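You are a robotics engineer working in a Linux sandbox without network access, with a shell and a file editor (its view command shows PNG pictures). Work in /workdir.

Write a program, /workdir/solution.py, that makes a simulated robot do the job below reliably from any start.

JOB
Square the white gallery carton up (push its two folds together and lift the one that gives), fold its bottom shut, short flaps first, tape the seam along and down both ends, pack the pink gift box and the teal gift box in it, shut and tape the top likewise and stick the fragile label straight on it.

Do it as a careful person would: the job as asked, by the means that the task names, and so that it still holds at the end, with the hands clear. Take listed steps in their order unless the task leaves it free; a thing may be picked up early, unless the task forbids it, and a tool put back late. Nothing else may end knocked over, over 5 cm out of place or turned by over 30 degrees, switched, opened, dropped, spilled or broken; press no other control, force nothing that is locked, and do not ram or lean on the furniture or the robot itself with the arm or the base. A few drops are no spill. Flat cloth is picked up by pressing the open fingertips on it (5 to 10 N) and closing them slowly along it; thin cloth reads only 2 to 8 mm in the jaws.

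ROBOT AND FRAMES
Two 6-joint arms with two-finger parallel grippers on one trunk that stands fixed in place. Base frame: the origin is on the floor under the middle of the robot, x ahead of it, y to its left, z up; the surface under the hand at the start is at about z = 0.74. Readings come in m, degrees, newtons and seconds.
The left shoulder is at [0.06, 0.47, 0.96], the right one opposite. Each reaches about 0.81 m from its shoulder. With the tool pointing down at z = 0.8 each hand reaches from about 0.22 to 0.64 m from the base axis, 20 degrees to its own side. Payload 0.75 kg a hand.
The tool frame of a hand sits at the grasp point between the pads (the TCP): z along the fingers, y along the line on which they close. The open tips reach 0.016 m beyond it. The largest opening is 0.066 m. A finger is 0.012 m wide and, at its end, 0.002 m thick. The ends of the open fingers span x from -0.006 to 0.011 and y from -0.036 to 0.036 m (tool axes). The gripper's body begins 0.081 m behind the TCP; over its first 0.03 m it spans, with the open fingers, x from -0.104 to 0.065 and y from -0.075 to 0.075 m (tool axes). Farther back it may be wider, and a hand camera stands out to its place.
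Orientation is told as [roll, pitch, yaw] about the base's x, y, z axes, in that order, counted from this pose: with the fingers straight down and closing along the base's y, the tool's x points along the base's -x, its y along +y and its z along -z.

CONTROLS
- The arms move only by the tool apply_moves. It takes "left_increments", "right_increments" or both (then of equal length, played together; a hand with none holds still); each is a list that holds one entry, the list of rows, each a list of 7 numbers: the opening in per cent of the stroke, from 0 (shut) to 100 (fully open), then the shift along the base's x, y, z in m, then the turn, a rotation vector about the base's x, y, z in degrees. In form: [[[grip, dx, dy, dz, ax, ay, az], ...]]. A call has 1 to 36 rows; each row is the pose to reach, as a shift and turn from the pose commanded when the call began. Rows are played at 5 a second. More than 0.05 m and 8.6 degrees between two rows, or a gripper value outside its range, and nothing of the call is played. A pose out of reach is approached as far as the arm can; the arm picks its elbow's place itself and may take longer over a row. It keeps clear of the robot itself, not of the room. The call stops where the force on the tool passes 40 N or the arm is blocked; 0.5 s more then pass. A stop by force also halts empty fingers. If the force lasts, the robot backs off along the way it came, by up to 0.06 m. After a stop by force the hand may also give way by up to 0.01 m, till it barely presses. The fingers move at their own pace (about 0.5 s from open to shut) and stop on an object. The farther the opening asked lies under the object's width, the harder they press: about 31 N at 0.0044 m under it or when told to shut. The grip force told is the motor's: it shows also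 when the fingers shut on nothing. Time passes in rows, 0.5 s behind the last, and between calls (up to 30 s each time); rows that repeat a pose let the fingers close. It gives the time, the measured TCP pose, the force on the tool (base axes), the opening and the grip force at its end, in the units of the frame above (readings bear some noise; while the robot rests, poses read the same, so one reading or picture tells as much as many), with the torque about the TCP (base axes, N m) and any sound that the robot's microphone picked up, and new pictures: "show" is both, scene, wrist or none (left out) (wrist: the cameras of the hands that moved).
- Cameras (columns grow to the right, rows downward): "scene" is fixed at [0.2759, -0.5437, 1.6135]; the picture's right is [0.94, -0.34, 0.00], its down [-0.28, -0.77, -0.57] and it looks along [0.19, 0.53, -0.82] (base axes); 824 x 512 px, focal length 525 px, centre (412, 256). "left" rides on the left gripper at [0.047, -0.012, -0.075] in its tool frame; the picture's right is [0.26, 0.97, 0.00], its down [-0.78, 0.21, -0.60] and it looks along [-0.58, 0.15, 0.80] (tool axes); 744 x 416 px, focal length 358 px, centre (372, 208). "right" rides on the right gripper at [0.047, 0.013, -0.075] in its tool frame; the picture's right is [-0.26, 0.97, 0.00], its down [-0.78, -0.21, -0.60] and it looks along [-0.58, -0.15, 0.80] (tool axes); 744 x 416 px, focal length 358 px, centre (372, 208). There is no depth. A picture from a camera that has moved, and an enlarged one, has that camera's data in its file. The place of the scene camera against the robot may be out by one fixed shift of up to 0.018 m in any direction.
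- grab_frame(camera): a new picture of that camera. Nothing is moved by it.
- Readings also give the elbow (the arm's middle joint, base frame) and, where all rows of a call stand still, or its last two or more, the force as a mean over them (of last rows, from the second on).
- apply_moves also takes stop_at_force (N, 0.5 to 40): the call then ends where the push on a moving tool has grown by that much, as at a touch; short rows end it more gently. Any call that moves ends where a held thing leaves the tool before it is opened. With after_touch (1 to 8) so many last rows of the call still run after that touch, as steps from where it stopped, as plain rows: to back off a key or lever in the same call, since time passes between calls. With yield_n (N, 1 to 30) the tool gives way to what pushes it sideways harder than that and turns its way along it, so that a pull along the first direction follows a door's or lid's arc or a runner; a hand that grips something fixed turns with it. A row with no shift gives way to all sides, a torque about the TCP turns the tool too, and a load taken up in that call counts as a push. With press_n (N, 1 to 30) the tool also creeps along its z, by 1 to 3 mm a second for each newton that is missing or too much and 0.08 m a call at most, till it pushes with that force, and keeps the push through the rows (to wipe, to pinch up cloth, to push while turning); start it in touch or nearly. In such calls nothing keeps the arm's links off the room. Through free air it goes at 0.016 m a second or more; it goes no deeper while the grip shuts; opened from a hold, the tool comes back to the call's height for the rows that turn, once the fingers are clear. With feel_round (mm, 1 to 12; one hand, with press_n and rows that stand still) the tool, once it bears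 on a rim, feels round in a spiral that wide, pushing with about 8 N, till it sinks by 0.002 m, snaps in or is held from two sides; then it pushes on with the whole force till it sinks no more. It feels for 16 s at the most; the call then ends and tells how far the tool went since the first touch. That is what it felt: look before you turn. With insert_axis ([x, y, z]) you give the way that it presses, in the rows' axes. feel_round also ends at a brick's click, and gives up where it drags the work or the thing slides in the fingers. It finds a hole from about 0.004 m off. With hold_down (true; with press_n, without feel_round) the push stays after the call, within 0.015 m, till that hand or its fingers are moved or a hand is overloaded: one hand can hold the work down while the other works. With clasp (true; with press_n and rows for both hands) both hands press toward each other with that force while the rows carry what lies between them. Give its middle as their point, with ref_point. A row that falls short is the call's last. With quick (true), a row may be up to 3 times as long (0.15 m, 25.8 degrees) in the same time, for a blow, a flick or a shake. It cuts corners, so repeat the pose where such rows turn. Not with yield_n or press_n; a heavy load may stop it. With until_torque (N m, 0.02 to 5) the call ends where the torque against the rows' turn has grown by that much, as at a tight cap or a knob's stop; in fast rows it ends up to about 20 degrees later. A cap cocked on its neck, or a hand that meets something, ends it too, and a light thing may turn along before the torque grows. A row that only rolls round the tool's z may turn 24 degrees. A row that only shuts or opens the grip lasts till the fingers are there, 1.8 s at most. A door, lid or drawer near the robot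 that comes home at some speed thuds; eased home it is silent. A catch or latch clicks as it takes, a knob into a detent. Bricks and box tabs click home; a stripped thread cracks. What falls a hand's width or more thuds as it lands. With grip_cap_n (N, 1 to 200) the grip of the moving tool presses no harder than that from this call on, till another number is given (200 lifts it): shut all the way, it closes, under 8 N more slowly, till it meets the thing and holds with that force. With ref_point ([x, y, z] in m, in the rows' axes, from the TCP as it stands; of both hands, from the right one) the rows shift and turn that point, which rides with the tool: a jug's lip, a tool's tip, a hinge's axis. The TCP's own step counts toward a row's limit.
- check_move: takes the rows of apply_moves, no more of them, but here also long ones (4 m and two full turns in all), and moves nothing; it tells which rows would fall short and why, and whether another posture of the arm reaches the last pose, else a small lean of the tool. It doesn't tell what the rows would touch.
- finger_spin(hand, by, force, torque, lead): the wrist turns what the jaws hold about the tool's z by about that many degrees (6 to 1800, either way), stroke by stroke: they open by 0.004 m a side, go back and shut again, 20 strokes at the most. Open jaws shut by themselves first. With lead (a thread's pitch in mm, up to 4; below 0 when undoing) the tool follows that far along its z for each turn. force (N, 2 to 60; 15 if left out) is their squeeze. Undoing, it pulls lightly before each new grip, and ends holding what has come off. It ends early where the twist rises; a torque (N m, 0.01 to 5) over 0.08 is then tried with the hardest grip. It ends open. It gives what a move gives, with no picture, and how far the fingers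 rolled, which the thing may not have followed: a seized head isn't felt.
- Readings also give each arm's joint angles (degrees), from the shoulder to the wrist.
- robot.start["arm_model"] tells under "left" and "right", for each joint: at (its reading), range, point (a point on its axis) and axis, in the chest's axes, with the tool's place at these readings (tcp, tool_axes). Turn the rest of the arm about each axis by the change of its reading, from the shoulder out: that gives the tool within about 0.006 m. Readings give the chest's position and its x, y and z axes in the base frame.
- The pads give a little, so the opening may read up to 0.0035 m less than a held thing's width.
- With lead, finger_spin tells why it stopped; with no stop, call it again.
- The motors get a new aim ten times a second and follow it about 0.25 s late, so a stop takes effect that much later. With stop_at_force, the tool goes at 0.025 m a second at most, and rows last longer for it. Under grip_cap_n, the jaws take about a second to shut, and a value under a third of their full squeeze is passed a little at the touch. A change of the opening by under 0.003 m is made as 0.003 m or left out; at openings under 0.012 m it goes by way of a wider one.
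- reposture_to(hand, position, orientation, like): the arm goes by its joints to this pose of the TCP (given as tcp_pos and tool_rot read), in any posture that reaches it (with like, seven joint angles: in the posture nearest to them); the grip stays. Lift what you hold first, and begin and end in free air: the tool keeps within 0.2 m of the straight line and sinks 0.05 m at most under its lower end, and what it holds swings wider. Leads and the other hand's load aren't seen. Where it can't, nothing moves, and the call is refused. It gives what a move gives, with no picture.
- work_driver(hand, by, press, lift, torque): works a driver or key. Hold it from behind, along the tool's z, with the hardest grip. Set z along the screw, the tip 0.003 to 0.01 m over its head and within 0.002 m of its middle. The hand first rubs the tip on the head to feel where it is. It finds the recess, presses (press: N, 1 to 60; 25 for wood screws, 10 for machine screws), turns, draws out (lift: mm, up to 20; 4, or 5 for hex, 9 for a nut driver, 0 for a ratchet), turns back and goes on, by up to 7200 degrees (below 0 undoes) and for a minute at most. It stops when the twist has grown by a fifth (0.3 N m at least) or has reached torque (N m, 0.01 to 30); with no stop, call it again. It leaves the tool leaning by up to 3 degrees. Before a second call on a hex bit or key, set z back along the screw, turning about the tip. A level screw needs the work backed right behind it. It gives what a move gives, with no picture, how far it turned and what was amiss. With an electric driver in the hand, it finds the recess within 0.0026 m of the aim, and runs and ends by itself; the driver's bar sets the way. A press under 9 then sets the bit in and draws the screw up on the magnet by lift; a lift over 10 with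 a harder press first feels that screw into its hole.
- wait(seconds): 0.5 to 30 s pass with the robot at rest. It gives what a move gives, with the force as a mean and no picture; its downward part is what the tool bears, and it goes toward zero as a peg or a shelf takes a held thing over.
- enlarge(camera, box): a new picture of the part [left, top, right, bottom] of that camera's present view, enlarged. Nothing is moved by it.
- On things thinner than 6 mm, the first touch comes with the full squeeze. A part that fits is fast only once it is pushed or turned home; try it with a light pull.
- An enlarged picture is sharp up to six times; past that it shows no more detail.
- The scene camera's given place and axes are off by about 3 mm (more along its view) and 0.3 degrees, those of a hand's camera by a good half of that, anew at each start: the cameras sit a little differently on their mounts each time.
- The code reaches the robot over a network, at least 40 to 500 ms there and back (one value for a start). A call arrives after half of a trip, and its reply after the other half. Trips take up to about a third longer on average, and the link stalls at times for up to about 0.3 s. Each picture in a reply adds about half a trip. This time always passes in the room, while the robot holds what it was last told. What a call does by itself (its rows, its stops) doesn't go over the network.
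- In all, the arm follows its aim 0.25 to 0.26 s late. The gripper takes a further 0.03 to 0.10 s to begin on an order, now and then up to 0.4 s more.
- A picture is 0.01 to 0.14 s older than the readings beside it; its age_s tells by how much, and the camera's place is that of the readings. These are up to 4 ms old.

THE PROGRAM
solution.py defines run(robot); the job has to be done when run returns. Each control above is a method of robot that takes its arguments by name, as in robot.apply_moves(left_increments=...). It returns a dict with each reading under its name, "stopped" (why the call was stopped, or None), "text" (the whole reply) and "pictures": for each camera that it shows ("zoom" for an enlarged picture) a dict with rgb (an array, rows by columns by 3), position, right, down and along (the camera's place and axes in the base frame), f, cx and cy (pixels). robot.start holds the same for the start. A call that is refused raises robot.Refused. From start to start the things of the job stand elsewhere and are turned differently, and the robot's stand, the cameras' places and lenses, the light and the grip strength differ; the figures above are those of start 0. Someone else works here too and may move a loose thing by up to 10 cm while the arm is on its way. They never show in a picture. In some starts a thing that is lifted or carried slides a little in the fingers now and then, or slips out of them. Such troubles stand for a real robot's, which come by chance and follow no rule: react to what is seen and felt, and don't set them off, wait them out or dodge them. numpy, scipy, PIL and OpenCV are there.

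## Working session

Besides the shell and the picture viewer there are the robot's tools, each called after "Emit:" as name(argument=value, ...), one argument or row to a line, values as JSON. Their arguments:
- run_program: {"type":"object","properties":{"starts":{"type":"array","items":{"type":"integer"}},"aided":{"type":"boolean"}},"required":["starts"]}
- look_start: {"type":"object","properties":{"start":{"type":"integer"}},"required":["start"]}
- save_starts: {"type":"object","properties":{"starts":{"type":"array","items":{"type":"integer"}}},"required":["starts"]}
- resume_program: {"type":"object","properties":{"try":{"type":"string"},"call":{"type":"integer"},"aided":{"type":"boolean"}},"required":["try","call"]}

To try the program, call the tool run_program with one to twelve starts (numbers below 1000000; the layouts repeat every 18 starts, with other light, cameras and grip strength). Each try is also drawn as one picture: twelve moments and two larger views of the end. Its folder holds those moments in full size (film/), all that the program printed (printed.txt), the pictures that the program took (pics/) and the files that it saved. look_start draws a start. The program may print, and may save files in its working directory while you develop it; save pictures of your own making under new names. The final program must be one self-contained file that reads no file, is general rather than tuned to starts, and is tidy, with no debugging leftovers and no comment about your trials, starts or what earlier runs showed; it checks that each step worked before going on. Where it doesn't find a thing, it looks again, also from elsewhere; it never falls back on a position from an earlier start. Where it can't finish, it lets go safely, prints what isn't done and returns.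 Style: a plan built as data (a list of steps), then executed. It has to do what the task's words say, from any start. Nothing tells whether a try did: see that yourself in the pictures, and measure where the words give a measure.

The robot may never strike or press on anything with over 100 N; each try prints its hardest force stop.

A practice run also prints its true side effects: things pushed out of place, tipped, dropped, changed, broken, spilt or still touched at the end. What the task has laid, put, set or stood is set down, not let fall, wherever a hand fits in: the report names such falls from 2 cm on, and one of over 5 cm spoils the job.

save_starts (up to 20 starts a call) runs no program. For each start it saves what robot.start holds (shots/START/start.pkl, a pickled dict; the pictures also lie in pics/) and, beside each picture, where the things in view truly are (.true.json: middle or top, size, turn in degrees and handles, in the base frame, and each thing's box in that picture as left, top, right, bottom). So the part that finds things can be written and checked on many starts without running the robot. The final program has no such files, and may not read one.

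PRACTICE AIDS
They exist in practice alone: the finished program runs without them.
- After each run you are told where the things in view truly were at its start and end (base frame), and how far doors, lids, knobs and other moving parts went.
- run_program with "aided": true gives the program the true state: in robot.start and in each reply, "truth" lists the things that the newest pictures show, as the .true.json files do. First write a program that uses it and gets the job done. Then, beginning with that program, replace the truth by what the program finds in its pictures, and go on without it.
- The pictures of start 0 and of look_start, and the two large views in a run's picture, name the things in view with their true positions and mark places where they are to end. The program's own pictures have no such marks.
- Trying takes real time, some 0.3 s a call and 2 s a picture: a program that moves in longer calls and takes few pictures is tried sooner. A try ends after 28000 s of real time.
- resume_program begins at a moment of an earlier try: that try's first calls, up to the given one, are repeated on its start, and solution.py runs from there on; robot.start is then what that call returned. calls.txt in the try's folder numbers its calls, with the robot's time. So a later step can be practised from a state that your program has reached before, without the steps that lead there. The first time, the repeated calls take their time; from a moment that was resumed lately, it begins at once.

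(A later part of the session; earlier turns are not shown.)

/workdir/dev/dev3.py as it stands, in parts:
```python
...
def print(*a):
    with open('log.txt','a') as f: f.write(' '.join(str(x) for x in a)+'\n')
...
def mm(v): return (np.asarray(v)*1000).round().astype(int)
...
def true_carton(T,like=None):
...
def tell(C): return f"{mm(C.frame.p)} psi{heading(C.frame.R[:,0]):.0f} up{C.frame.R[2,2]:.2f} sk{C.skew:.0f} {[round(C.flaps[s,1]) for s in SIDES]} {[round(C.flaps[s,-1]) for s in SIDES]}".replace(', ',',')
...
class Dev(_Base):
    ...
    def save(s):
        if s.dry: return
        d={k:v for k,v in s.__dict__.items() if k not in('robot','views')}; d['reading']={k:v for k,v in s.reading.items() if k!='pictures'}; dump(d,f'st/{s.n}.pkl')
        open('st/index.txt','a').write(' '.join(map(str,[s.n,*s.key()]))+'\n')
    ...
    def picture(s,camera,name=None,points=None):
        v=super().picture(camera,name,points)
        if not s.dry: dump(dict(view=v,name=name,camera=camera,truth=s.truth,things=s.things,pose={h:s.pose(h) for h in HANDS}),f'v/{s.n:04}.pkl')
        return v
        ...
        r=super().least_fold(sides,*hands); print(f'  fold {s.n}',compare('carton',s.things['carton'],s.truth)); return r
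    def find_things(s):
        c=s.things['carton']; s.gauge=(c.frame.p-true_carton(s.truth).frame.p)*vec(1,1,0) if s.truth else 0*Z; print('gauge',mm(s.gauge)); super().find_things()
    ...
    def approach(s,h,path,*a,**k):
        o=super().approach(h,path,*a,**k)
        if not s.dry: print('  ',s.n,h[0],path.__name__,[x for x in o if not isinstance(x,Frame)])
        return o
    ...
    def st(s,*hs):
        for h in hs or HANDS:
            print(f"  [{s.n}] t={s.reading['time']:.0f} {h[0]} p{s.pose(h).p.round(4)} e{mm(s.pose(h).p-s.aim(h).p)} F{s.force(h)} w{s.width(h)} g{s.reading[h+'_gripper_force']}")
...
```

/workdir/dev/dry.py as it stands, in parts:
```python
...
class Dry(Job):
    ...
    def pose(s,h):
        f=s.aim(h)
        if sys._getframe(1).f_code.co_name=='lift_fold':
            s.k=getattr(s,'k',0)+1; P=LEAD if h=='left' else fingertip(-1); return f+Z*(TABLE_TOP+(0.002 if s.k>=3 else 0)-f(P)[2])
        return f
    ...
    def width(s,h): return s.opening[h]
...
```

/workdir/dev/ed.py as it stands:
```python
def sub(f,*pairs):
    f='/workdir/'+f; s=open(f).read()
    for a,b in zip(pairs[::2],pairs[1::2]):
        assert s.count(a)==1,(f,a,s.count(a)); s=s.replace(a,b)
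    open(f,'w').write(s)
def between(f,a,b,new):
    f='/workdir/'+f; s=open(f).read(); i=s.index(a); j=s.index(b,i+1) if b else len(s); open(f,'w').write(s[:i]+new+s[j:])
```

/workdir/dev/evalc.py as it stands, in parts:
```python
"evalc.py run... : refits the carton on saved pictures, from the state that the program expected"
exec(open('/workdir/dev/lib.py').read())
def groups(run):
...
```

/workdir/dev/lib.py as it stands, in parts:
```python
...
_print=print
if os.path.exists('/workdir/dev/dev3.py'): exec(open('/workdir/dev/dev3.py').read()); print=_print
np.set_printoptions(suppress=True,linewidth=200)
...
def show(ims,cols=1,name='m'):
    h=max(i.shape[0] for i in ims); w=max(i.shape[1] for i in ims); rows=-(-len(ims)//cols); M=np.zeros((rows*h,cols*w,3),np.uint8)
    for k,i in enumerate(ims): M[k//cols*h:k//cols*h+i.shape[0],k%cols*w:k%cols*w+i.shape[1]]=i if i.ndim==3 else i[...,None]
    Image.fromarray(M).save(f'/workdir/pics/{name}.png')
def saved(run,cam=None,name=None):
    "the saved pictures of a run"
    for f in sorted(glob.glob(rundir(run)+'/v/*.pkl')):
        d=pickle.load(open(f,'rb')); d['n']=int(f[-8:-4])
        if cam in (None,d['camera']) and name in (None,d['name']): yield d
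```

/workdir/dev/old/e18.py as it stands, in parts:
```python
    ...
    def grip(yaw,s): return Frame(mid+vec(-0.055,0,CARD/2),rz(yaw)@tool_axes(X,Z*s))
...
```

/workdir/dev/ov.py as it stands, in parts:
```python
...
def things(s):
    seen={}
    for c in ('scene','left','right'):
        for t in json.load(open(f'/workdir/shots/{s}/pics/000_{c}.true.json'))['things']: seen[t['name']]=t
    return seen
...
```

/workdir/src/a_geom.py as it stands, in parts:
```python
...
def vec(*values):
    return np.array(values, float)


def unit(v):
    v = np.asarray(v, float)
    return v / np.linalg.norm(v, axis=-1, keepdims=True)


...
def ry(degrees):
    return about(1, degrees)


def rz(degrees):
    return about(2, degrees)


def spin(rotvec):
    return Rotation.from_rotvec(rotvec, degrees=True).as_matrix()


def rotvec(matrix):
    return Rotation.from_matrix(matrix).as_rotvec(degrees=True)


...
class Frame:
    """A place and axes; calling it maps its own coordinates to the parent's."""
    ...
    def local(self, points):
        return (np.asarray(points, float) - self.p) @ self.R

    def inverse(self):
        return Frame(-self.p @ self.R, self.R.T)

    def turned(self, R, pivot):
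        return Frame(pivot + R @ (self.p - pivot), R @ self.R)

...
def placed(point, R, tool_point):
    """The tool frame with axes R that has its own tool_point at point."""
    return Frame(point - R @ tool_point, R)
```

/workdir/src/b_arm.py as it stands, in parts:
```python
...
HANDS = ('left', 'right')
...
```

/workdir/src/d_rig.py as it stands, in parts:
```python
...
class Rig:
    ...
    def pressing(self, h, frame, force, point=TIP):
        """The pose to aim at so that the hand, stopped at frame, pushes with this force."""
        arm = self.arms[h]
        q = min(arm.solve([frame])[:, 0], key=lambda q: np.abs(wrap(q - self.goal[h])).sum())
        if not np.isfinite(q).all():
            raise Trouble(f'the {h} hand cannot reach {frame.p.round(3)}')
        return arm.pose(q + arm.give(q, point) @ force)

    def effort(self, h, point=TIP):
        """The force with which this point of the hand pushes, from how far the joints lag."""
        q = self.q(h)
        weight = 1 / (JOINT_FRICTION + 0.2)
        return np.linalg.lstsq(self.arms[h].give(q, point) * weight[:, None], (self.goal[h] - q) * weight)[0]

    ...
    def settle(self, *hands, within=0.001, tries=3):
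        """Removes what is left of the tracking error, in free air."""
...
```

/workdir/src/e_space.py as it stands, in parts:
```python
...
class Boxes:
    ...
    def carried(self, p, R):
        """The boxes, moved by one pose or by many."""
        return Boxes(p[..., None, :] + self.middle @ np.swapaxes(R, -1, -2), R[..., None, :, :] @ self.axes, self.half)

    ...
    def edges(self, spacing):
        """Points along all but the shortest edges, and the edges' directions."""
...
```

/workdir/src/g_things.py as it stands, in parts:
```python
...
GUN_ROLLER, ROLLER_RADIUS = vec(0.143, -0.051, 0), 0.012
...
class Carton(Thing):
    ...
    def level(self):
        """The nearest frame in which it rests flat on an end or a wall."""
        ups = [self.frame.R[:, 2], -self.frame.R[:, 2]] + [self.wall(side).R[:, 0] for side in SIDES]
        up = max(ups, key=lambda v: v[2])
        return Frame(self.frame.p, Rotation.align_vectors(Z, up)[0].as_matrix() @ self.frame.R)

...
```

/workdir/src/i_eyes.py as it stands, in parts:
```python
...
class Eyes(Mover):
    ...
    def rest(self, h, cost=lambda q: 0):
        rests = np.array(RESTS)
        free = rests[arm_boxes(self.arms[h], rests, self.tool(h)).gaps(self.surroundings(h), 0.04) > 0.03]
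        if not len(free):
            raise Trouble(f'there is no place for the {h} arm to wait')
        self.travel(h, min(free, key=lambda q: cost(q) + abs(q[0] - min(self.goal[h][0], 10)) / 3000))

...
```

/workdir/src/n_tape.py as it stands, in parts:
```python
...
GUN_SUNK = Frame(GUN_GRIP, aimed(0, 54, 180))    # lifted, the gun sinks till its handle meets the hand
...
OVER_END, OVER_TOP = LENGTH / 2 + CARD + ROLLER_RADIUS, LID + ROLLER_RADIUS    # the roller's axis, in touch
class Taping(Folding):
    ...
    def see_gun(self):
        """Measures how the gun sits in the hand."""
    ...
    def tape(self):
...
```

```bash
cd /workdir; dev/log
```

```text
#### 090_start6
resumed (np.float64(0.0006), -89, '/workdir/runs/089_start6/st/194.pkl')
== 6 tape the bottom @194 t460.1
  see 195 carton 1v b0.99 s0.08 T[ 422 -148  861] psi133 up1.00 sk-2 [92,46,94,46] [0,2,0,-1] | d[0 0 1] r[0 0 0] sk0 [8,6,-1,0] [0,0,1,2]
  fold 195 T[ 422 -148  861] psi133 up1.00 sk-2 [92,46,94,46] [0,2,0,-1] | d[0 0 1] r[0 0 0] sk0 [7,6,-3,0] [0,0,1,2]
   196 r taking_the_gun [7, 19]
  see 197 gun 1v b0.79 s0.14 T[ 503 -453  769] yaw10.0 tilt0 d[1 0 0] dyaw-0.1
   209 l holding_the_flaps [0, 45]
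  see 211 carton 2v b0.97 s0.06 T[ 422 -148  861] psi133 up1.00 sk-2 [92,46,94,46] [0,2,0,-1] | d[0 0 0] r[0 0 0] sk1 [8,1,1,1] [0,1,1,2]
  see 216 carton 2v b0.95 s0.07 T[ 424 -147  861] psi134 up1.00 sk-2 [92,90,94,90] [0,1,0,0] | d[0 0 0] r[0 0 0] sk0 [7,-2,1,1] [0,1,1,1]
   217 r starting_the_strip []
  TEXT 224 ['heard: rip']
  TEXT 225 ['heard: rip, rip']
  TEXT 229 ['heard: snap']
   232 l waiting [0.04, 0.03]
   245 r laying_the_gun [0, 44]
== 6 tape the bottom @249 t617.8
  see 250 carton 1v b0.93 s0.07 no truth [ 544 -136  861] psi99 up1.00 sk-2 [100,81,92,87] [0,2,1,1]
  fold 250 no truth [ 544 -136  861] psi99 up1.00 sk-2 [96,56,93,54] [0,2,1,1]
   251 r taking_the_gun [0, 44]
  see 252 gun 1v b1.00 s0.17 T[ 522 -559  769] yaw13.0 tilt0 d[2 1 0] dyaw-0.4
   253 r taking_the_gun [0, 44]
  see 254 gun 1v b0.95 s0.12 T[ 522 -559  769] yaw13.0 tilt0 d[2 0 0] dyaw-0.2
   267 l holding_the_flaps [180, 55]
  see 269 carton 2v b0.99 s0.05 T[ 545 -136  861] psi99 up1.00 sk-3 [92,53,94,54] [0,1,0,0] | d[-1  0  1] r[0 0 0] sk0 [-1,0,-1,1] [0,1,1,1]
  see 277 carton 2v b0.98 s0.06 T[ 545 -136  861] psi99 up1.00 sk-3 [92,90,94,90] [0,1,0,0] | d[-1  0  0] r[0 0 0] sk1 [2,-3,-4,0] [0,1,1,1]
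   278 r starting_the_strip []
  TEXT 285 ['heard: rip']
  TEXT 286 ['heard: rip, rip']
  TEXT 289 ['heard: rip']
  TEXT 290 ['heard: rip, rip, rip, rip']
tape the bottom: the right hand cannot reach [0.505 0.145 0.954]
   at 290 ['run_strip:1960', 'choose:754', 'ending_the_strip:1938', 'pressed:1931', 'pressing:409']
halted
end call 290 real 303 cpu 12
```

```bash
cd /workdir; sed -n '215,252p' runs/090_start6/calls.txt | tr '\n' ';'; ls runs/090_start6/film runs/090_start6/v; cat dev/mont.py | head -20
```

```text
215 504.0 s enlarge;216 504.3 s grab_frame;217 508.1 s apply_moves;218 508.3 s enlarge;219 508.6 s grab_frame;220 510.1 s apply_moves;221 511.0 s apply_moves;222 511.9 s apply_moves;223 512.9 s apply_moves;224 515.2 s apply_moves;225 518.5 s apply_moves;226 523.9 s apply_moves;227 529.1 s apply_moves;228 531.5 s apply_moves;229 537.5 s apply_moves;230 539.9 s apply_moves;231 541.3 s apply_moves;232 547.6 s apply_moves;233 553.3 s apply_moves;234 555.4 s apply_moves;235 558.5 s apply_moves;236 564.2 s apply_moves;237 569.7 s apply_moves;238 571.8 s apply_moves;239 574.9 s apply_moves;240 582.7 s apply_moves;241 586.8 s apply_moves;242 589.9 s apply_moves;243 594.6 s apply_moves;244 599.5 s apply_moves;245 604.0 s apply_moves;246 609.1 s apply_moves;247 610.6 s apply_moves;248 612.1 s apply_moves;249 617.8 s apply_moves;250 618.0 s enlarge;251 628.2 s apply_moves;252 628.4 s grab_frame;runs/090_start6/film:
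00_378s.png
01_401s.png
02_422s.png
03_445s.png
04_470s.png
05_495s.png
06_553s.png
07_583s.png
08_618s.png
09_652s.png
10_688s.png
11_702s.png

runs/090_start6/v:
0195.pkl
0197.pkl
0210.pkl
0211.pkl
0215.pkl
0216.pkl
0218.pkl
0219.pkl
0250.pkl
0252.pkl
0254.pkl
0268.pkl
0269.pkl
0276.pkl
0277.pkl
0279.pkl
0280.pkl
import sys
from PIL import Image, ImageDraw
def mont(files,out,cols=2,scale=1.0):
    ims=[Image.open(f).convert('RGB') for f in files]
    w=max(i.width for i in ims); h=max(i.height for i in ims)
    w=int(w*scale);h=int(h*scale)
    rows=(len(ims)+cols-1)//cols
    M=Image.new('RGB',(w*cols,h*rows))
    for k,(i,f) in enumerate(zip(ims,files)):
        i=i.resize((int(i.width*scale),int(i.height*scale)),Image.LANCZOS)
        d=ImageDraw.Draw(i); d.rectangle([0,0,130,12],fill=(0,0,0)); d.text((2,0),f.split('/')[-1],fill=(255,255,0))
        M.paste(i,((k%cols)*w,(k//cols)*h))
    M.save(out)
if __name__=='__main__':
    mont(sys.argv[4:],sys.argv[1],int(sys.argv[2]),float(sys.argv[3]))
```

View /workdir/runs/090_start6/film.png

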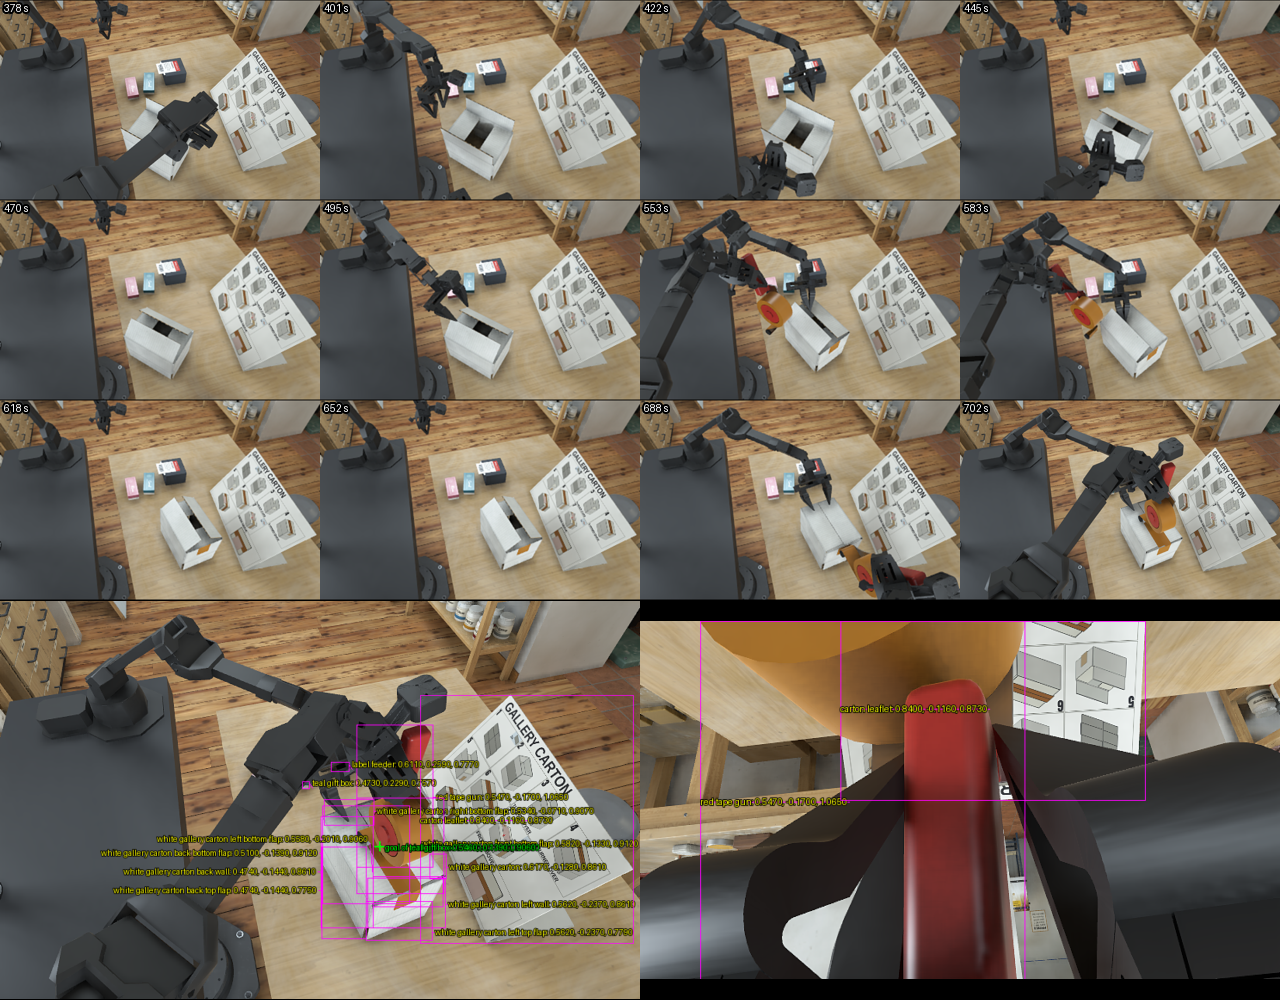

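```bash
cd /workdir; cat >> dev/dev3.py <<'EOF'
def trace(g,stop=99,cams=('scene',),hs=HANDS):
    "after each move: a picture, the true carton and the hands"
    mv=g.move; n=[0]
    def move(*a,**k):
        mv(*a,**k); n[0]+=1
        import inspect; f=[x for x in inspect.stack()[1:] if x.function not in('go','press','move','lift_off')][0]
        for c in cams: g.picture(c,'trace',(g.things.get('carton') or g.carried('right')).edges()[0] if c=='scene' else None)
        try: t=tell(true_carton(g.truth,g.things.get('carton')))
        except Exception: t=''
        print(f' trace {g.n} {f.function}:{f.lineno}',t); g.st(*[h for h in hs if h in k])
        if n[0]>=stop: del g.move; raise KeyboardInterrupt
    g.move=move
EOF
sed -i "s/if k not in('robot','views')/if k not in('robot','views','move')/" dev/dev3.py
cat > dev/x3.py <<'EOF'
def experiment(g):
    rs=g.run_strip
    def run_strip(frame):
        del g.run_strip; g.save(); print('saved',g.n); trace(g,7); sg=g.see_gun
        rs(frame)
    g.run_strip=run_strip
    g.tape()
EOF
python3 - <<'EOF'
exec(open('/workdir/dev/ed.py').read())
sub('dev/dev3.py','''    def find_things(s):''','''    def see_gun(s):
        super().see_gun(); G=s.held['right'].grip; f=s.pose('right')@G.inverse(); t=s.truth.get('red tape gun')
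        print(f'  gun {s.n}',mm(G.p),rotvec(G.R@GUN_SUNK.R.T).round(1),t and mm(f.p-t['centre']))
    def find_things(s):''')
EOF
dev/mk dev/x3.py
```

```text
built
```

Emit:
resume_program(
  try="089_start6",
  call=194,
  aided=true,
)

```text
start 6: the program ran to its end; ended at 542 s after 44 calls; force stops 0; side effects: pk gun is still touched; picture: runs/091_start6/film.png
truly, at the start (base frame, m): white gallery carton middle [0.47, -0.02, 0.742], turned -90.0 degrees; pink gift box middle [0.379, 0.22, 0.757], turned -93.0 degrees; white gallery carton inside top [0.425, -0.02, 0.813], turned -90.0 degrees; teal gift box middle [0.473, 0.229, 0.757], turned -105.0 degrees; fragile label middle [0.585, 0.26, 0.815], turned -93.0 degrees; white gallery carton front bottom flap middle [0.384, -0.02, 0.742], turned to 0.0 degrees (shut 90.0, open 0.0); white gallery carton left bottom flap middle [0.388, 0.01, 0.748], turned to 0.0 degrees (shut 90.0, open 0.0); white gallery carton back bottom flap middle [0.384, -0.16, 0.751], turned to 0.0 degrees (shut 90.0, open 0.0); label feeder middle [0.611, 0.259, 0.777], turned -93.0 degrees; white gallery carton right bottom flap middle [0.388, -0.19, 0.744], turned to -0.0 degrees (shut 90.0, open 0.0); white gallery carton left wall middle [0.47, 0.01, 0.748], turned to 2.0 degrees (shut 90.0, open 0.0); white gallery carton back wall middle [0.47, -0.16, 0.751], turned to 178.0 degrees (shut 90.0, open 0.0); white gallery carton right wall middle [0.47, -0.19, 0.744], turned to 2.0 degrees (shut 90.0, open 0.0); white gallery carton left top flap middle [0.552, 0.01, 0.748], turned to 0.0 degrees (shut 90.0, open 0.0); white gallery carton front top flap middle [0.556, -0.02, 0.742], turned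 to 0.0 degrees (shut 90.0, open 0.0); white gallery carton back top flap middle [0.556, -0.16, 0.751], turned to 0.0 degrees (shut 90.0, open 0.0)
truly, at the end (base frame, m): white gallery carton middle [0.477, -0.099, 0.862], turned 133.0 degrees; white gallery carton inside top [0.425, -0.148, 0.906], turned 133.0 degrees; teal gift box middle [0.473, 0.229, 0.757], turned -105.0 degrees; fragile label middle [0.585, 0.26, 0.815], turned -93.0 degrees; white gallery carton right bottom flap middle [0.377, -0.099, 0.907], turned to 92.1 degrees (shut 90.0, open 0.0); red tape gun middle [0.421, -0.189, 1.059], turned -139.0 degrees; white gallery carton front bottom flap middle [0.451, -0.123, 0.912], turned to 90.5 degrees (shut 90.0, open 0.0); white gallery carton back bottom flap middle [0.396, -0.17, 0.912], turned to 90.4 degrees (shut 90.0, open 0.0); white gallery carton right wall middle [0.353, -0.073, 0.862], turned to 88.4 degrees (shut 90.0, open 0.0); white gallery carton back wall middle [0.37, -0.195, 0.861], turned to 91.6 degrees (shut 90.0, open 0.0); white gallery carton left bottom flap middle [0.469, -0.194, 0.906], turned to 94.3 degrees (shut 90.0, open 0.0); white gallery carton left wall middle [0.493, -0.221, 0.862], turned to 88.4 degrees (shut 90.0, open 0.0); white gallery carton back top flap middle [0.37, -0.194, 0.775], turned to 0.8 degrees (shut 90.0, open 0.0); white gallery carton left top flap middle [0.493, -0.221, 0.779], turned to -0.0 degrees (shut 90.0, open 0.0)
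truly, parts that move: white gallery carton front bottom flap turns from 90 (shut) to 0 (open) degrees: 0 at the start, 0 to 90.5 on the way, 90.5 at the end; white gallery carton left bottom flap turns from 90 (shut) to 0 (open) degrees: 0 at the start, 0 to 94.3 on the way, 94.3 at the end; white gallery carton back bottom flap turns from 90 (shut) to 0 (open) degrees: 0 at the start, 0 to 90.4 on the way, 90.4 at the end; white gallery carton right bottom flap turns from 90 (shut) to 0 (open) degrees: -0 at the start, -0 to 92.1 on the way, 92.1 at the end; white gallery carton left wall turns from 90 (shut) to 0 (open) degrees: 2 at the start, 2 to 88.5 on the way, 88.4 at the end; white gallery carton back wall turns from 90 (shut) to 0 (open) degrees: 178 at the start, 91.5 to 178 on the way, 91.6 at the end; white gallery carton right wall turns from 90 (shut) to 0 (open) degrees: 2 at the start, 2 to 88.5 on the way, 88.4 at the end; white gallery carton left top flap turns from 90 (shut) to 0 (open) degrees: 0 at the start, 0 to 0 on the way, -0 at the end
```

```bash
cd /workdir; dev/log; cat > dev/tr.py <<'EOF'
"tr.py run [scale] [from] [to]: the traced pictures"
exec(open('/workdir/dev/lib.py').read())
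k=float(sys.argv[2]) if len(sys.argv)>2 else 0.5; a,b=(int(x) for x in sys.argv[3:5]) if len(sys.argv)>4 else (0,9999)
ims=[]
for d in saved(sys.argv[1],None,'trace'):
    if a<=d['n']<=b: im=cv2.resize(d['view'].rgb,None,fx=k,fy=k,interpolation=cv2.INTER_AREA); cv2.putText(im,str(d['n']),(4,16),0,0.55,(255,255,0),2); ims.append(im)
show(ims,max(1,int(1700/(824*k))))
EOF
python3 dev/tr.py 091 0.5
```

```text
#### 091_start6
resumed (np.float64(0.0006), -90, '/workdir/runs/090_start6/st/194.pkl')
   195 r taking_the_gun [7, 19]
  see 196 gun 1v b0.79 s0.15 T[ 503 -453  769] yaw10.0 tilt0 d[1 0 0] dyaw-0.1
   209 l holding_the_flaps [0, 45]
  see 211 carton 2v b0.96 s0.06 T[ 422 -148  861] psi133 up1.00 sk-2 [92,46,94,46] [0,2,0,-1] | d[0 0 0] r[0 0 0] sk1 [8,1,2,1] [0,0,1,2]
  see 217 carton 2v b0.95 s0.07 T[ 423 -147  861] psi133 up1.00 sk-2 [92,90,94,90] [0,1,0,0] | d[0 0 0] r[0 0 0] sk0 [5,-2,2,1] [0,1,1,1]
saved 217
   218 r starting_the_strip []
  gun 220 [-51 -16  -8] [1.3 1.  0.6] [-4  1  0]
 trace 222 run_strip:1951 [ 423 -147  861] psi133 up1.00 sk-2 [92,90,94,90] [0,1,0,0]
  [222] t=509 r p[ 0.6282 -0.3562  0.954 ] e[ -2  -2 -13] F[25.3 -3.  -6.5] w0.0218 g20.4
  TEXT 226 ['heard: rip']
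 trace 227 run_strip:1953 [ 423 -147  861] psi133 up1.00 sk-2 [92,90,94,90] [0,1,0,0]
  [227] t=514 r p[ 0.6184 -0.3425  0.9637] e[  1 -13  -4] F[17.  -5.3 -7.5] w0.0231 g20.3
  TEXT 228 ['heard: rip, rip']
 trace 229 run_strip:1954 [ 423 -147  861] psi133 up1.00 sk-2 [92,90,94,90] [0,1,0,0]
  [229] t=518 r p[ 0.6202 -0.3378  1.0157] e[ 2 -8  0] F[18.2 -4.4 -7.4] w0.0231 g20.4
 trace 232 run_strip:1955 [ 423 -147  861] psi133 up1.00 sk-2 [92,90,94,90] [0,1,0,0]
  [232] t=529 r p[ 0.5445 -0.263   1.1098] e[-1  1 -6] F[17.5  3.7  1.5] w0.0219 g19.9
  TEXT 233 ['heard: rip']
 trace 234 run_strip:1957 [ 423 -147  861] psi133 up1.00 sk-2 [92,90,94,90] [0,1,0,0]
  [234] t=532 r p[ 0.5462 -0.2688  1.0949] e[ 0 -2 -1] F[ 2.1 -1.1  1.2] w0.0218 g20.4
  TEXT 235 ['heard: rip, snap']
 trace 236 run_strip:1958 [ 423 -147  861] psi133 up1.00 sk-2 [92,90,94,90] [0,1,0,0]
  [236] t=539 r p[ 0.4329 -0.1531  1.1097] e[-5 -2  3] F[9.4 5.5 1.9] w0.0228 g19.6
 trace 238 run_strip:1965 [ 423 -147  861] psi133 up1.00 sk-2 [92,90,94,90] [0,1,0,0]
  [238] t=542 l p[ 0.3752 -0.0912  0.9575] e[ 1  1 -3] F[-1.  -0.5 -6. ] w0.066 g0.2
halted
end call 238 real 104 cpu 3
```

View /workdir/pics/m.png

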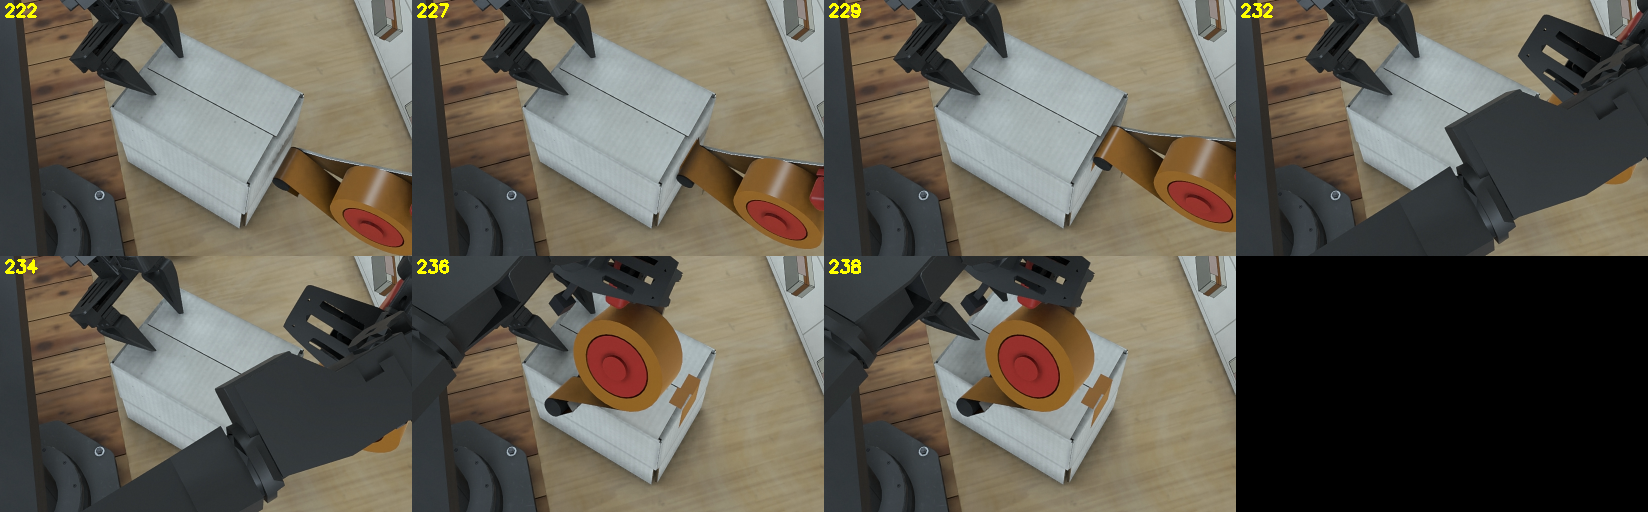

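```bash
cd /workdir; grep -l "OVER\|nose" dev/old/e4*.py dev/old/e3[5-9].py
```

```text
(no output)
```

```bash
cd /workdir; cat dev/old/e44.py | cut -c1-260; cat dev/old/f5.py | cut -c1-200 | head -5; grep -v '^ *\[' runs/074*/log.txt | cut -c1-220 | head -80
```

```text
def experiment(g):
    C=cc(g,'','top'); F=g.F=Frame(C.frame.p,rz(heading(C.frame.R[:,0]))); top=0.053
    g.reach('left',Frame(vec(0.3,0.2,1.02),DOWN))
    G=g.things['gun'].frame; held=Frame(vec(-0.042,GUN_HANDLE_Y,0.0),aimed(0,35,180)); T=G@held
    g.reach('right',T-T.R[:,2]*0.07,STROKE); g.pic('right'); t=g.truth['red tape gun']; G=Frame(t['centre'],rz(t['yaw'])); T=G@held
    g.move(right=T,step=0.015); g.settle('right'); g.move(right=0.0,hold=3,options=dict(grip_cap_n=200)); g.pic('right')
    g.gun0=g.things.pop('gun'); g.held=held; g.loads['right']=GUN_SHAPE.at(held.inverse())
    def inhand(tag): g.pic('right'); g.held=true_gun(g).inverse()@g.pose('right'); print(g.n,tag,g.held.p.round(4),rotvec(g.held.R@aimed(0,35,180).T).round(1)); g.loads['right']=GUN_SHAPE.at(g.held.inverse())
    g.move(right=T+Z*0.1,step=0.015); inhand('lifted')
    def hold(s,p,z=0): return placed(F(0.066,0,top+z),F.R@aimed(180,p,s),TIP)
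    def holding(s,p): return [hold(s,p,z) for z in (0.07,0.03,0)]
    o,q=g.choose('left',holding,[(s,p) for p in (45,55) for s in (0,180)],STROKE,ignore=('carton',))
    g.travel('left',q[0],STROKE); g.settle('left'); g.move(left=[hold(*o,0.04),hold(*o,0.015)],step=0.005)
    g.move(left=g.pressing('left',hold(*o),-Z*14),step=0.005,hold=2); C=cc(g,'both','top')
    def gun(x,z,lean): return F@placed(vec(x,0,z),ry(lean)@np.column_stack([-Z,-X,Y]),GUN_ROLLER)@g.held
    def pr(x,z,lean,fx,fz): return g.pressing('right',gun(x,z,lean),F.R@vec(fx,0,fz),g.held.local(GUN_ROLLER))
    def show(tag):
        D=true_carton(g,'top',near=135); G=true_gun(g); rp=g.held.local(GUN_ROLLER); N=g.pose('right')@g.held.inverse()
        print(g.n,tag,'carton',(F.local(D.frame.p)*1000).round(),'roller',(F.local(G(GUN_ROLLER))*1000).round(),'read',(F.local(N(GUN_ROLLER))*1000).round(),'twist',rotvec(N.R.T@G.R).round(1),'eff',(g.effort('right',rp)@F.R).round(1),g.width('right'))
    x0=-0.1155; L=-50
    def taping(): return [gun(x0-0.03,0.02,L),gun(x0,0,L),gun(x0,0.05,L),gun(-0.1,0.065,-10),gun(0,0.065,20)]
    why(g,'right',taping(),0.022,('carton','left'))
    _,q=g.choose('right',taping,[()],ignore=('carton','left','table')); g.travel('right',q[0]); inhand('there')
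    g.move(right=gun(x0-0.006,0,L),step=0.01); g.settle('right'); show('ready'); g.pic('left')
    g.move(right=[gun(x0,0,L),pr(x0,0,L,9,0)],step=0.003,hold=1); show('pressed')
    g.move(right=pr(x0,0.047,L,9,0),step=0.004); show('up')
    g.move(right=[pr(-0.1015-0.014*cosd(b),0.051+0.014*sind(b),L+b*0.45,8*cosd(b),-6*sind(b)) for b in range(10,91,10)],step=0.004,turn=3); show('corner')
    g.move(right=[pr(x,0.065,l,0,-6) for x,l in ((-0.06,0),(0.005,5))],step=0.006,turn=3); show('middle')
    x1=0.1155; L=next(l for l in range(75,40,-3) if np.isfinite(g.arms['right'].solve([pr(x1,0.05,l,-8,0),pr(x1,0.0,l,-8,0),gun(x1+0.005,0.05,l)])).all()); print('L',L)
    rest=[gun(0.085,0.065,25),gun(0.1,0.065,35),gun(x1,0.05,L),gun(x1,0,L),gun(x1,0,35)]
    q=g.arms['right'].follow([g.aim('right')]+rest,g.goal['right'])[1:]
    swept=arm_boxes(g.arms['right'],q,g.tool('right')); g.things['swept']=Thing(Frame(vec(0,0,0)),Boxes(swept.middle.reshape(-1,3),swept.axes.reshape(-1,3,3),swept.half.reshape(-1,3)))
    T=g.pose('left'); g.move(left=[T+Z*0.005,T+Z*0.03+F.R@X*0.02],step=0.01)
    def steady(x,y,yaw,p,s,z=0): return placed(F(x,y,top+z),F.R@aimed(yaw,p,s),TIP)
    def steadying(*o): return [steady(*o,0.03),steady(*o)]
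    o,q=g.choose('left',steadying,[(x,y,yaw,p,s) for y in (-0.03,-0.04) for x in (0,-0.025) for yaw in (100,115,130,145) for p in (45,60) for s in (0,180,90,-90)],0.0,ignore=('carton','right')); print(o); del g.things['swept']
    def waiting(d,z): return [steady(*o,z)+F.R@Y*-d]
    _,qw=g.choose('left',waiting,[(d,z) for d in (0.04,0.06,0.08) for z in (0.03,0.06)],0.0); g.travel('left',qw[0],0.0); show('left away')
    g.move(right=pr(0.085,0.065,25,0,-6),step=0.006,turn=3); show('top end')
    g.move(left=[steady(*o,0.02),steady(*o,0.005)],step=0.01); g.move(left=g.pressing('left',steady(*o),-Z*14),step=0.005,hold=1)
    g.move(right=[pr(0.1015,0.065,35,0,-6),pr(0.112,0.060,45,0,-4),gun(x1+0.003,0.054,55),gun(x1+0.003,0.044,L)],step=0.004,turn=3); show('past')
    g.move(right=pr(x1,0.044,L,-8,0),step=0.004,hold=1); show('pressed')
    for z in (0.02,-0.002): g.move(right=pr(x1,z,L,-8,0),step=0.004); show('down')
    g.move(right=[pr(x1,0,L,-2,0),pr(x1,0,35,-2,0)],step=0.004,turn=3); show('leant')
    g.move(right=[gun(x1+0.03,0,30),gun(x1+0.03,0.12,20)],step=0.01); show('away')
    T=g.pose('left'); g.move(left=[T+Z*0.005,T+Z*0.06],step=0.01); g.reach('left',Frame(vec(0.33,0.25,1.0),DOWN)); inhand('end')
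    T=Frame(vec(0.505,-0.45,0.769),rz(9))@g.held
    g.reach('right',T+Z*0.1); g.move(right=T+Z*0.002,step=0.008,hold=2)
    g.move(right=STROKE,hold=2); g.move(right=T-T.R[:,2]*0.07); g.loads['right']=None; g.things['gun']=Thing(T@g.held.inverse(),GUN_SHAPE); g.pic('right'); print(g.truth['red tape gun'])
    look(g,'left',F(0.1,0,0.02),[(y,p,r) for y in (-40,-60,-20) for p in (60,50) for r in (0,180)]); g.peek(F.p); cc(g,'','top')
exec(open('/workdir/dev/lib.py').read())
g=rig('064',177); g.things={}
for h in HANDS: g.arms[h].errors=np.zeros(15)
corners=np.array([(x,y,z) for x in (-0.1035,0.1035) for y in (-0.0735,0.0735) for z in (-0.121,0.0545)])
def scan(h,end):
338 lifted [-0.0427 -0.0173 -0.0024] [  3.3 -17.9  -0.7]
 leeway [11.0, 16.0, 20.0, 56.0, 65.0] q4 [88.0, 82.0, 85.0, 54.0, 47.0] q2min 46.0
    table [20.0, 7.0, 20.0, 20.0, 20.0]
 leeway [11.0, 16.0, 18.0, 20.0, -44.0] q4 [-88.0, -82.0, -85.0, -54.0, -47.0] q2min 46.0
345 there [-0.0449 -0.017  -0.0051] [  3.2 -17.4  -0.5]
349 ready carton [0. 0. 0.] roller [-124.    2.   -3.] read [-123.    3.   -3.] twist [-0.   0.2  0.2] eff [-0.1 -1.6  0.1] 0.0218
TEXT 351 ['heard: rip']
351 pressed carton [0. 0. 0.] roller [-115.    6.  -24.] read [-104.    5.   -4.] twist [ 0.  -0.2  7. ] eff [ 5.3 -1.7 -0.1] 0.0236
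TEXT 352 ['heard: rip, snap, rip']
352 up carton [0. 0. 0.] roller [-114.    9.   23.] read [-103.    6.   42.] twist [ 0.2 -0.8  6.8] eff [ 3.4 -3.2  0.9] 0.0235
354 corner carton [0. 0. 0.] roller [-114.   14.   45.] read [-105.   12.   49.] twist [ 0.  -0.3  3.1] eff [-0.5 -1.1 -0.5] 0.0224
TEXT 355 ['heard: rip, snap, rip, rip']
355 middle carton [0. 0. 0.] roller [12. 18. 63.] read [ 7.  4. 65.] twist [ 0.6 -3.5 -1.5] eff [-1.6 -0.5 -5.7] 0.022
L 75
(0, -0.04, 130, 60, 0)
357 left away carton [0. 0. 0.] roller [12. 16. 63.] read [ 7.  6. 65.] twist [ 0.5 -2.6 -1.5] eff [-1.9 -1.2 -6.1] 0.022
TEXT 358 ['heard: rip, rip, rip, rip']
358 top end carton [0. 0. 0.] roller [83. 12. 63.] read [87.  1. 63.] twist [ 0.5 -2.6  0.9] eff [-0.2  3.9 -0.6] 0.0219
TEXT 361 ['heard: rip']
362 past carton [0. 0. 0.] roller [123.  11.  37.] read [125.   2.  38.] twist [ 0.4 -2.1 -0.3] eff [-1.1 -0.5  5.1] 0.0219
TEXT 363 ['heard: rip']
363 pressed carton [0. 0. 0.] roller [116.  12.  28.] read [111.   4.  39.] twist [ 0.4 -2.3 -4.2] eff [-5.  -0.3  4.3] 0.0226
TEXT 364 ['heard: rip']
364 down carton [0. 0. 0.] roller [116.  13.   3.] read [110.   5.  14.] twist [ 0.4 -2.  -4.6] eff [-4.  -1.   6.2] 0.0226
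TEXT 365 ["right hand out of reach, approached as far as the arm can: row 4 (row 4: the arm would meet the robot's body; short by 0.003 m and 0.0 degrees)", 'heard: snap, rip']
365 down carton [0. 0. 0.] roller [116.  13.  -1.] read [110.   5.  10.] twist [ 0.4 -2.  -4.3] eff [-3.5 -3.6  2.2] 0.0226
367 leant carton [0. 0. 0.] roller [129.  15.  -1.] read [116.   5.   6.] twist [ 0.4 -2.3 -4.8] eff [-1.2 -6.2  1. ] 0.0226
TEXT 368 ['heard: snap']
368 away carton [0. 0. 0.] roller [165.  13. 121.] read [154.   6. 124.] twist [ 0.3 -1.4 -4.2] eff [-1.8 -5.9 -0.7] 0.0226
371 end [-0.0466 -0.0192 -0.0075] [  3.7 -16.8   3.4]
{'name': 'red tape gun', 'centre': [0.509, -0.452, 0.769], 'size': [0.307, 0.125, 0.058], 'yaw': 16.0, 'tilt': 0, 'foot_top_z': [0.74, 0.798], 'handles': [[0.423, -0.494, 0.769]]}
look (-40, 50, 0)
end call 380
```

```bash
cd /workdir; grep -n -A14 "^def true_gun" dev/*.py dev/old/*.py | cut -c1-260 | head -40; grep -n "saved\|^21[5-9]" runs/091_start6/calls.txt
```

```text
dev/devrig.py:115:def true_gun(g):
dev/devrig.py-116-    "gun frame from the truth, its roll about the handle taken from the hand"
dev/devrig.py-117-    if type(g.robot).__name__=='R': return g.pose('right')@(Frame(vec(0.002,0,-0.012),ry(19)).inverse()@Frame(vec(-0.042,GUN_HANDLE_Y,0.0),aimed(0,35,180))).inverse()
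dev/devrig.py-118-    t=g.truth['red tape gun']; G=g.pose('right')@g.held.inverse(); c,hp=np.array(t['centre']),np.array(t['handles'][0])
dev/devrig.py-119-    a,b=unit(G.R@vec(-0.0935,-0.017,0)),unit(hp-c); k=np.cross(a,b)
dev/devrig.py-120-    return Frame(c,spin(np.degrees(k))@G.R)
dev/devrig.py-121-def why(g,h,frames,opening,ignore=(),skip=2):
dev/devrig.py-122-    "prints what limits a path"
dev/devrig.py-123-    tool=g.tool(h,opening,skip)
dev/devrig.py-124-    parts={'trunk':TRUNK,'table':TABLE,**{n:t.boxes() for n,t in g.things.items() if n not in ignore}}
dev/devrig.py-125-    if other(h) not in ignore: parts['other']=arm_boxes(g.arms[other(h)],g.goal[other(h)],g.tool(other(h)))
dev/devrig.py-126-    for q in g.arms[h].solve(frames):
dev/devrig.py-127-        print(' leeway',leeway(q).round().tolist(),'q4',q[:,4].round().tolist(),'q2min',q[:,2].min().round())
dev/devrig.py-128-        if np.isfinite(q).all() and leeway(q).min()>-10:
dev/devrig.py-129-            b=arm_boxes(g.arms[h],q,tool)
--
dev/old/devrig_v2.py:115:def true_gun(g):
dev/old/devrig_v2.py-116-    "gun frame from the truth, its roll about the handle taken from the hand"
dev/old/devrig_v2.py-117-    if type(g.robot).__name__=='R': return g.pose('right')@(Frame(vec(0.002,0,-0.012),ry(19)).inverse()@Frame(vec(-0.042,GUN_HANDLE_Y,0.0),aimed(0,35,180))).inverse()
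dev/old/devrig_v2.py-118-    t=g.truth['red tape gun']; G=g.pose('right')@g.held.inverse(); c,hp=np.array(t['centre']),np.array(t['handles'][0])
dev/old/devrig_v2.py-119-    a,b=unit(G.R@vec(-0.0935,-0.017,0)),unit(hp-c); k=np.cross(a,b)
dev/old/devrig_v2.py-120-    return Frame(c,spin(np.degrees(k))@G.R)
dev/old/devrig_v2.py-121-def why(g,h,frames,opening,ignore=(),skip=2):
dev/old/devrig_v2.py-122-    "prints what limits a path"
dev/old/devrig_v2.py-123-    tool=g.tool(h,opening,skip)
dev/old/devrig_v2.py-124-    parts={'trunk':TRUNK,'table':TABLE,**{n:t.boxes() for n,t in g.things.items() if n not in ignore}}
dev/old/devrig_v2.py-125-    if other(h) not in ignore: parts['other']=arm_boxes(g.arms[other(h)],g.goal[other(h)],g.tool(other(h)))
dev/old/devrig_v2.py-126-    for q in g.arms[h].solve(frames):
dev/old/devrig_v2.py-127-        print(' leeway',leeway(q).round().tolist(),'q4',q[:,4].round().tolist(),'q2min',q[:,2].min().round())
dev/old/devrig_v2.py-128-        if np.isfinite(q).all() and leeway(q).min()>-10:
dev/old/devrig_v2.py-129-            b=arm_boxes(g.arms[h],q,tool)
215:215 502.7 s apply_moves
216:216 502.9 s enlarge
217:217 503.2 s grab_frame
218:218 507.1 s apply_moves
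219:219 507.3 s enlarge
```

```bash
cd /workdir; cat >> dev/dev3.py <<'EOF'
def true_gun(g):
    t=g.truth['red tape gun']; G=g.pose('right')@g.held['right'].grip.inverse(); c,hp=np.array(t['centre']),np.array(t['handles'][0])
    return Frame(c,spin(np.degrees(np.cross(unit(G.R@vec(-0.0935,-0.017,0)),unit(hp-c))))@G.R)
def gun_state(g,F,tag=''):
    G=true_gun(g); grip=g.held['right'].grip; N=g.pose('right')@grip.inverse(); D=true_carton(g.truth,g.things['carton'])
    print(f' {g.n} {tag} carton',mm(F.local(D.frame.p)),'roller',mm(F.local(G(GUN_ROLLER))),'read',mm(F.local(N(GUN_ROLLER))),'turn',rotvec(N.R.T@G.R).round(1),'eff',(g.effort('right',grip.local(GUN_ROLLER))@F.R).round(1),'w',g.width('right'))
EOF
cat > dev/x4.py <<'EOF'
def experiment(g):
    frame=g.things['carton'].level()
    def nose(x,z,lean,twist=0):
        face=np.degrees(np.arctan2(x-np.clip(x,-0.1,0.1),max(z-0.05,0)))
        gun=placed(vec(x,0,z),ry(face)@rz(STEER)@ry(lean-face)@np.column_stack([-Z,-X,Y]),GUN_ROLLER); grip=g.held['right'].grip
        return frame@gun@grip.turned(rz(-twist),grip.p)
    def pressed(x,z,lean,force,twist=0): return g.pressing('right',nose(x,z,lean,twist),frame.R@force,g.held['right'].grip.local(GUN_ROLLER))
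    def starting_the_strip(): return [nose(-OVER_END-0.03,0.025,-50),nose(-OVER_END,0.008,-50),nose(-OVER_END,0.055,-50),nose(-0.1,OVER_TOP,-10),nose(0,OVER_TOP,5)]
    def go(tag,*a,**k): g.go('right',*a,**k); g.picture('scene','trace',g.things['carton'].edges()[0]+Z*0.05); gun_state(g,frame,tag)
    g.approach('right',starting_the_strip,[()],None,('carton','left','table')); g.see_gun()
    g.go('right',nose(-OVER_END-0.006,0.0,-50),0.01); g.settle('right'); go('ready',nose(-OVER_END-0.006,0.0,-50))
    go('press',pressed(-OVER_END,0.0,-45,X*7,6),0.004,hold=1)
    go('up',pressed(-OVER_END,0.022,-45,X*7,6),0.004)
    go('up',pressed(-OVER_END,0.044,-45,X*7,6),0.004)
    go('unload',nose(-OVER_END-0.001,0.05,-45,2),0.004)
    go('over',[nose(-OVER_END,OVER_TOP+0.004,-25),nose(-0.098,OVER_TOP+0.004,LEAN)],0.004,turn=3)
    go('press',pressed(-0.098,OVER_TOP,LEAN,-Z*7),0.003,hold=1)
    for x in (-0.07,-0.045,-0.02,0.005): go('top',pressed(x,OVER_TOP,LEAN,-Z*7),0.006,turn=3)
    g.save()
    go('off',[nose(0.005,OVER_TOP+0.1,LEAN)],0.01); g.rest('right'); g.picture('scene','trace',g.things['carton'].edges()[0])
EOF
dev/mk dev/x4.py STEER=-8 LEAN=5
```

```text
built
```

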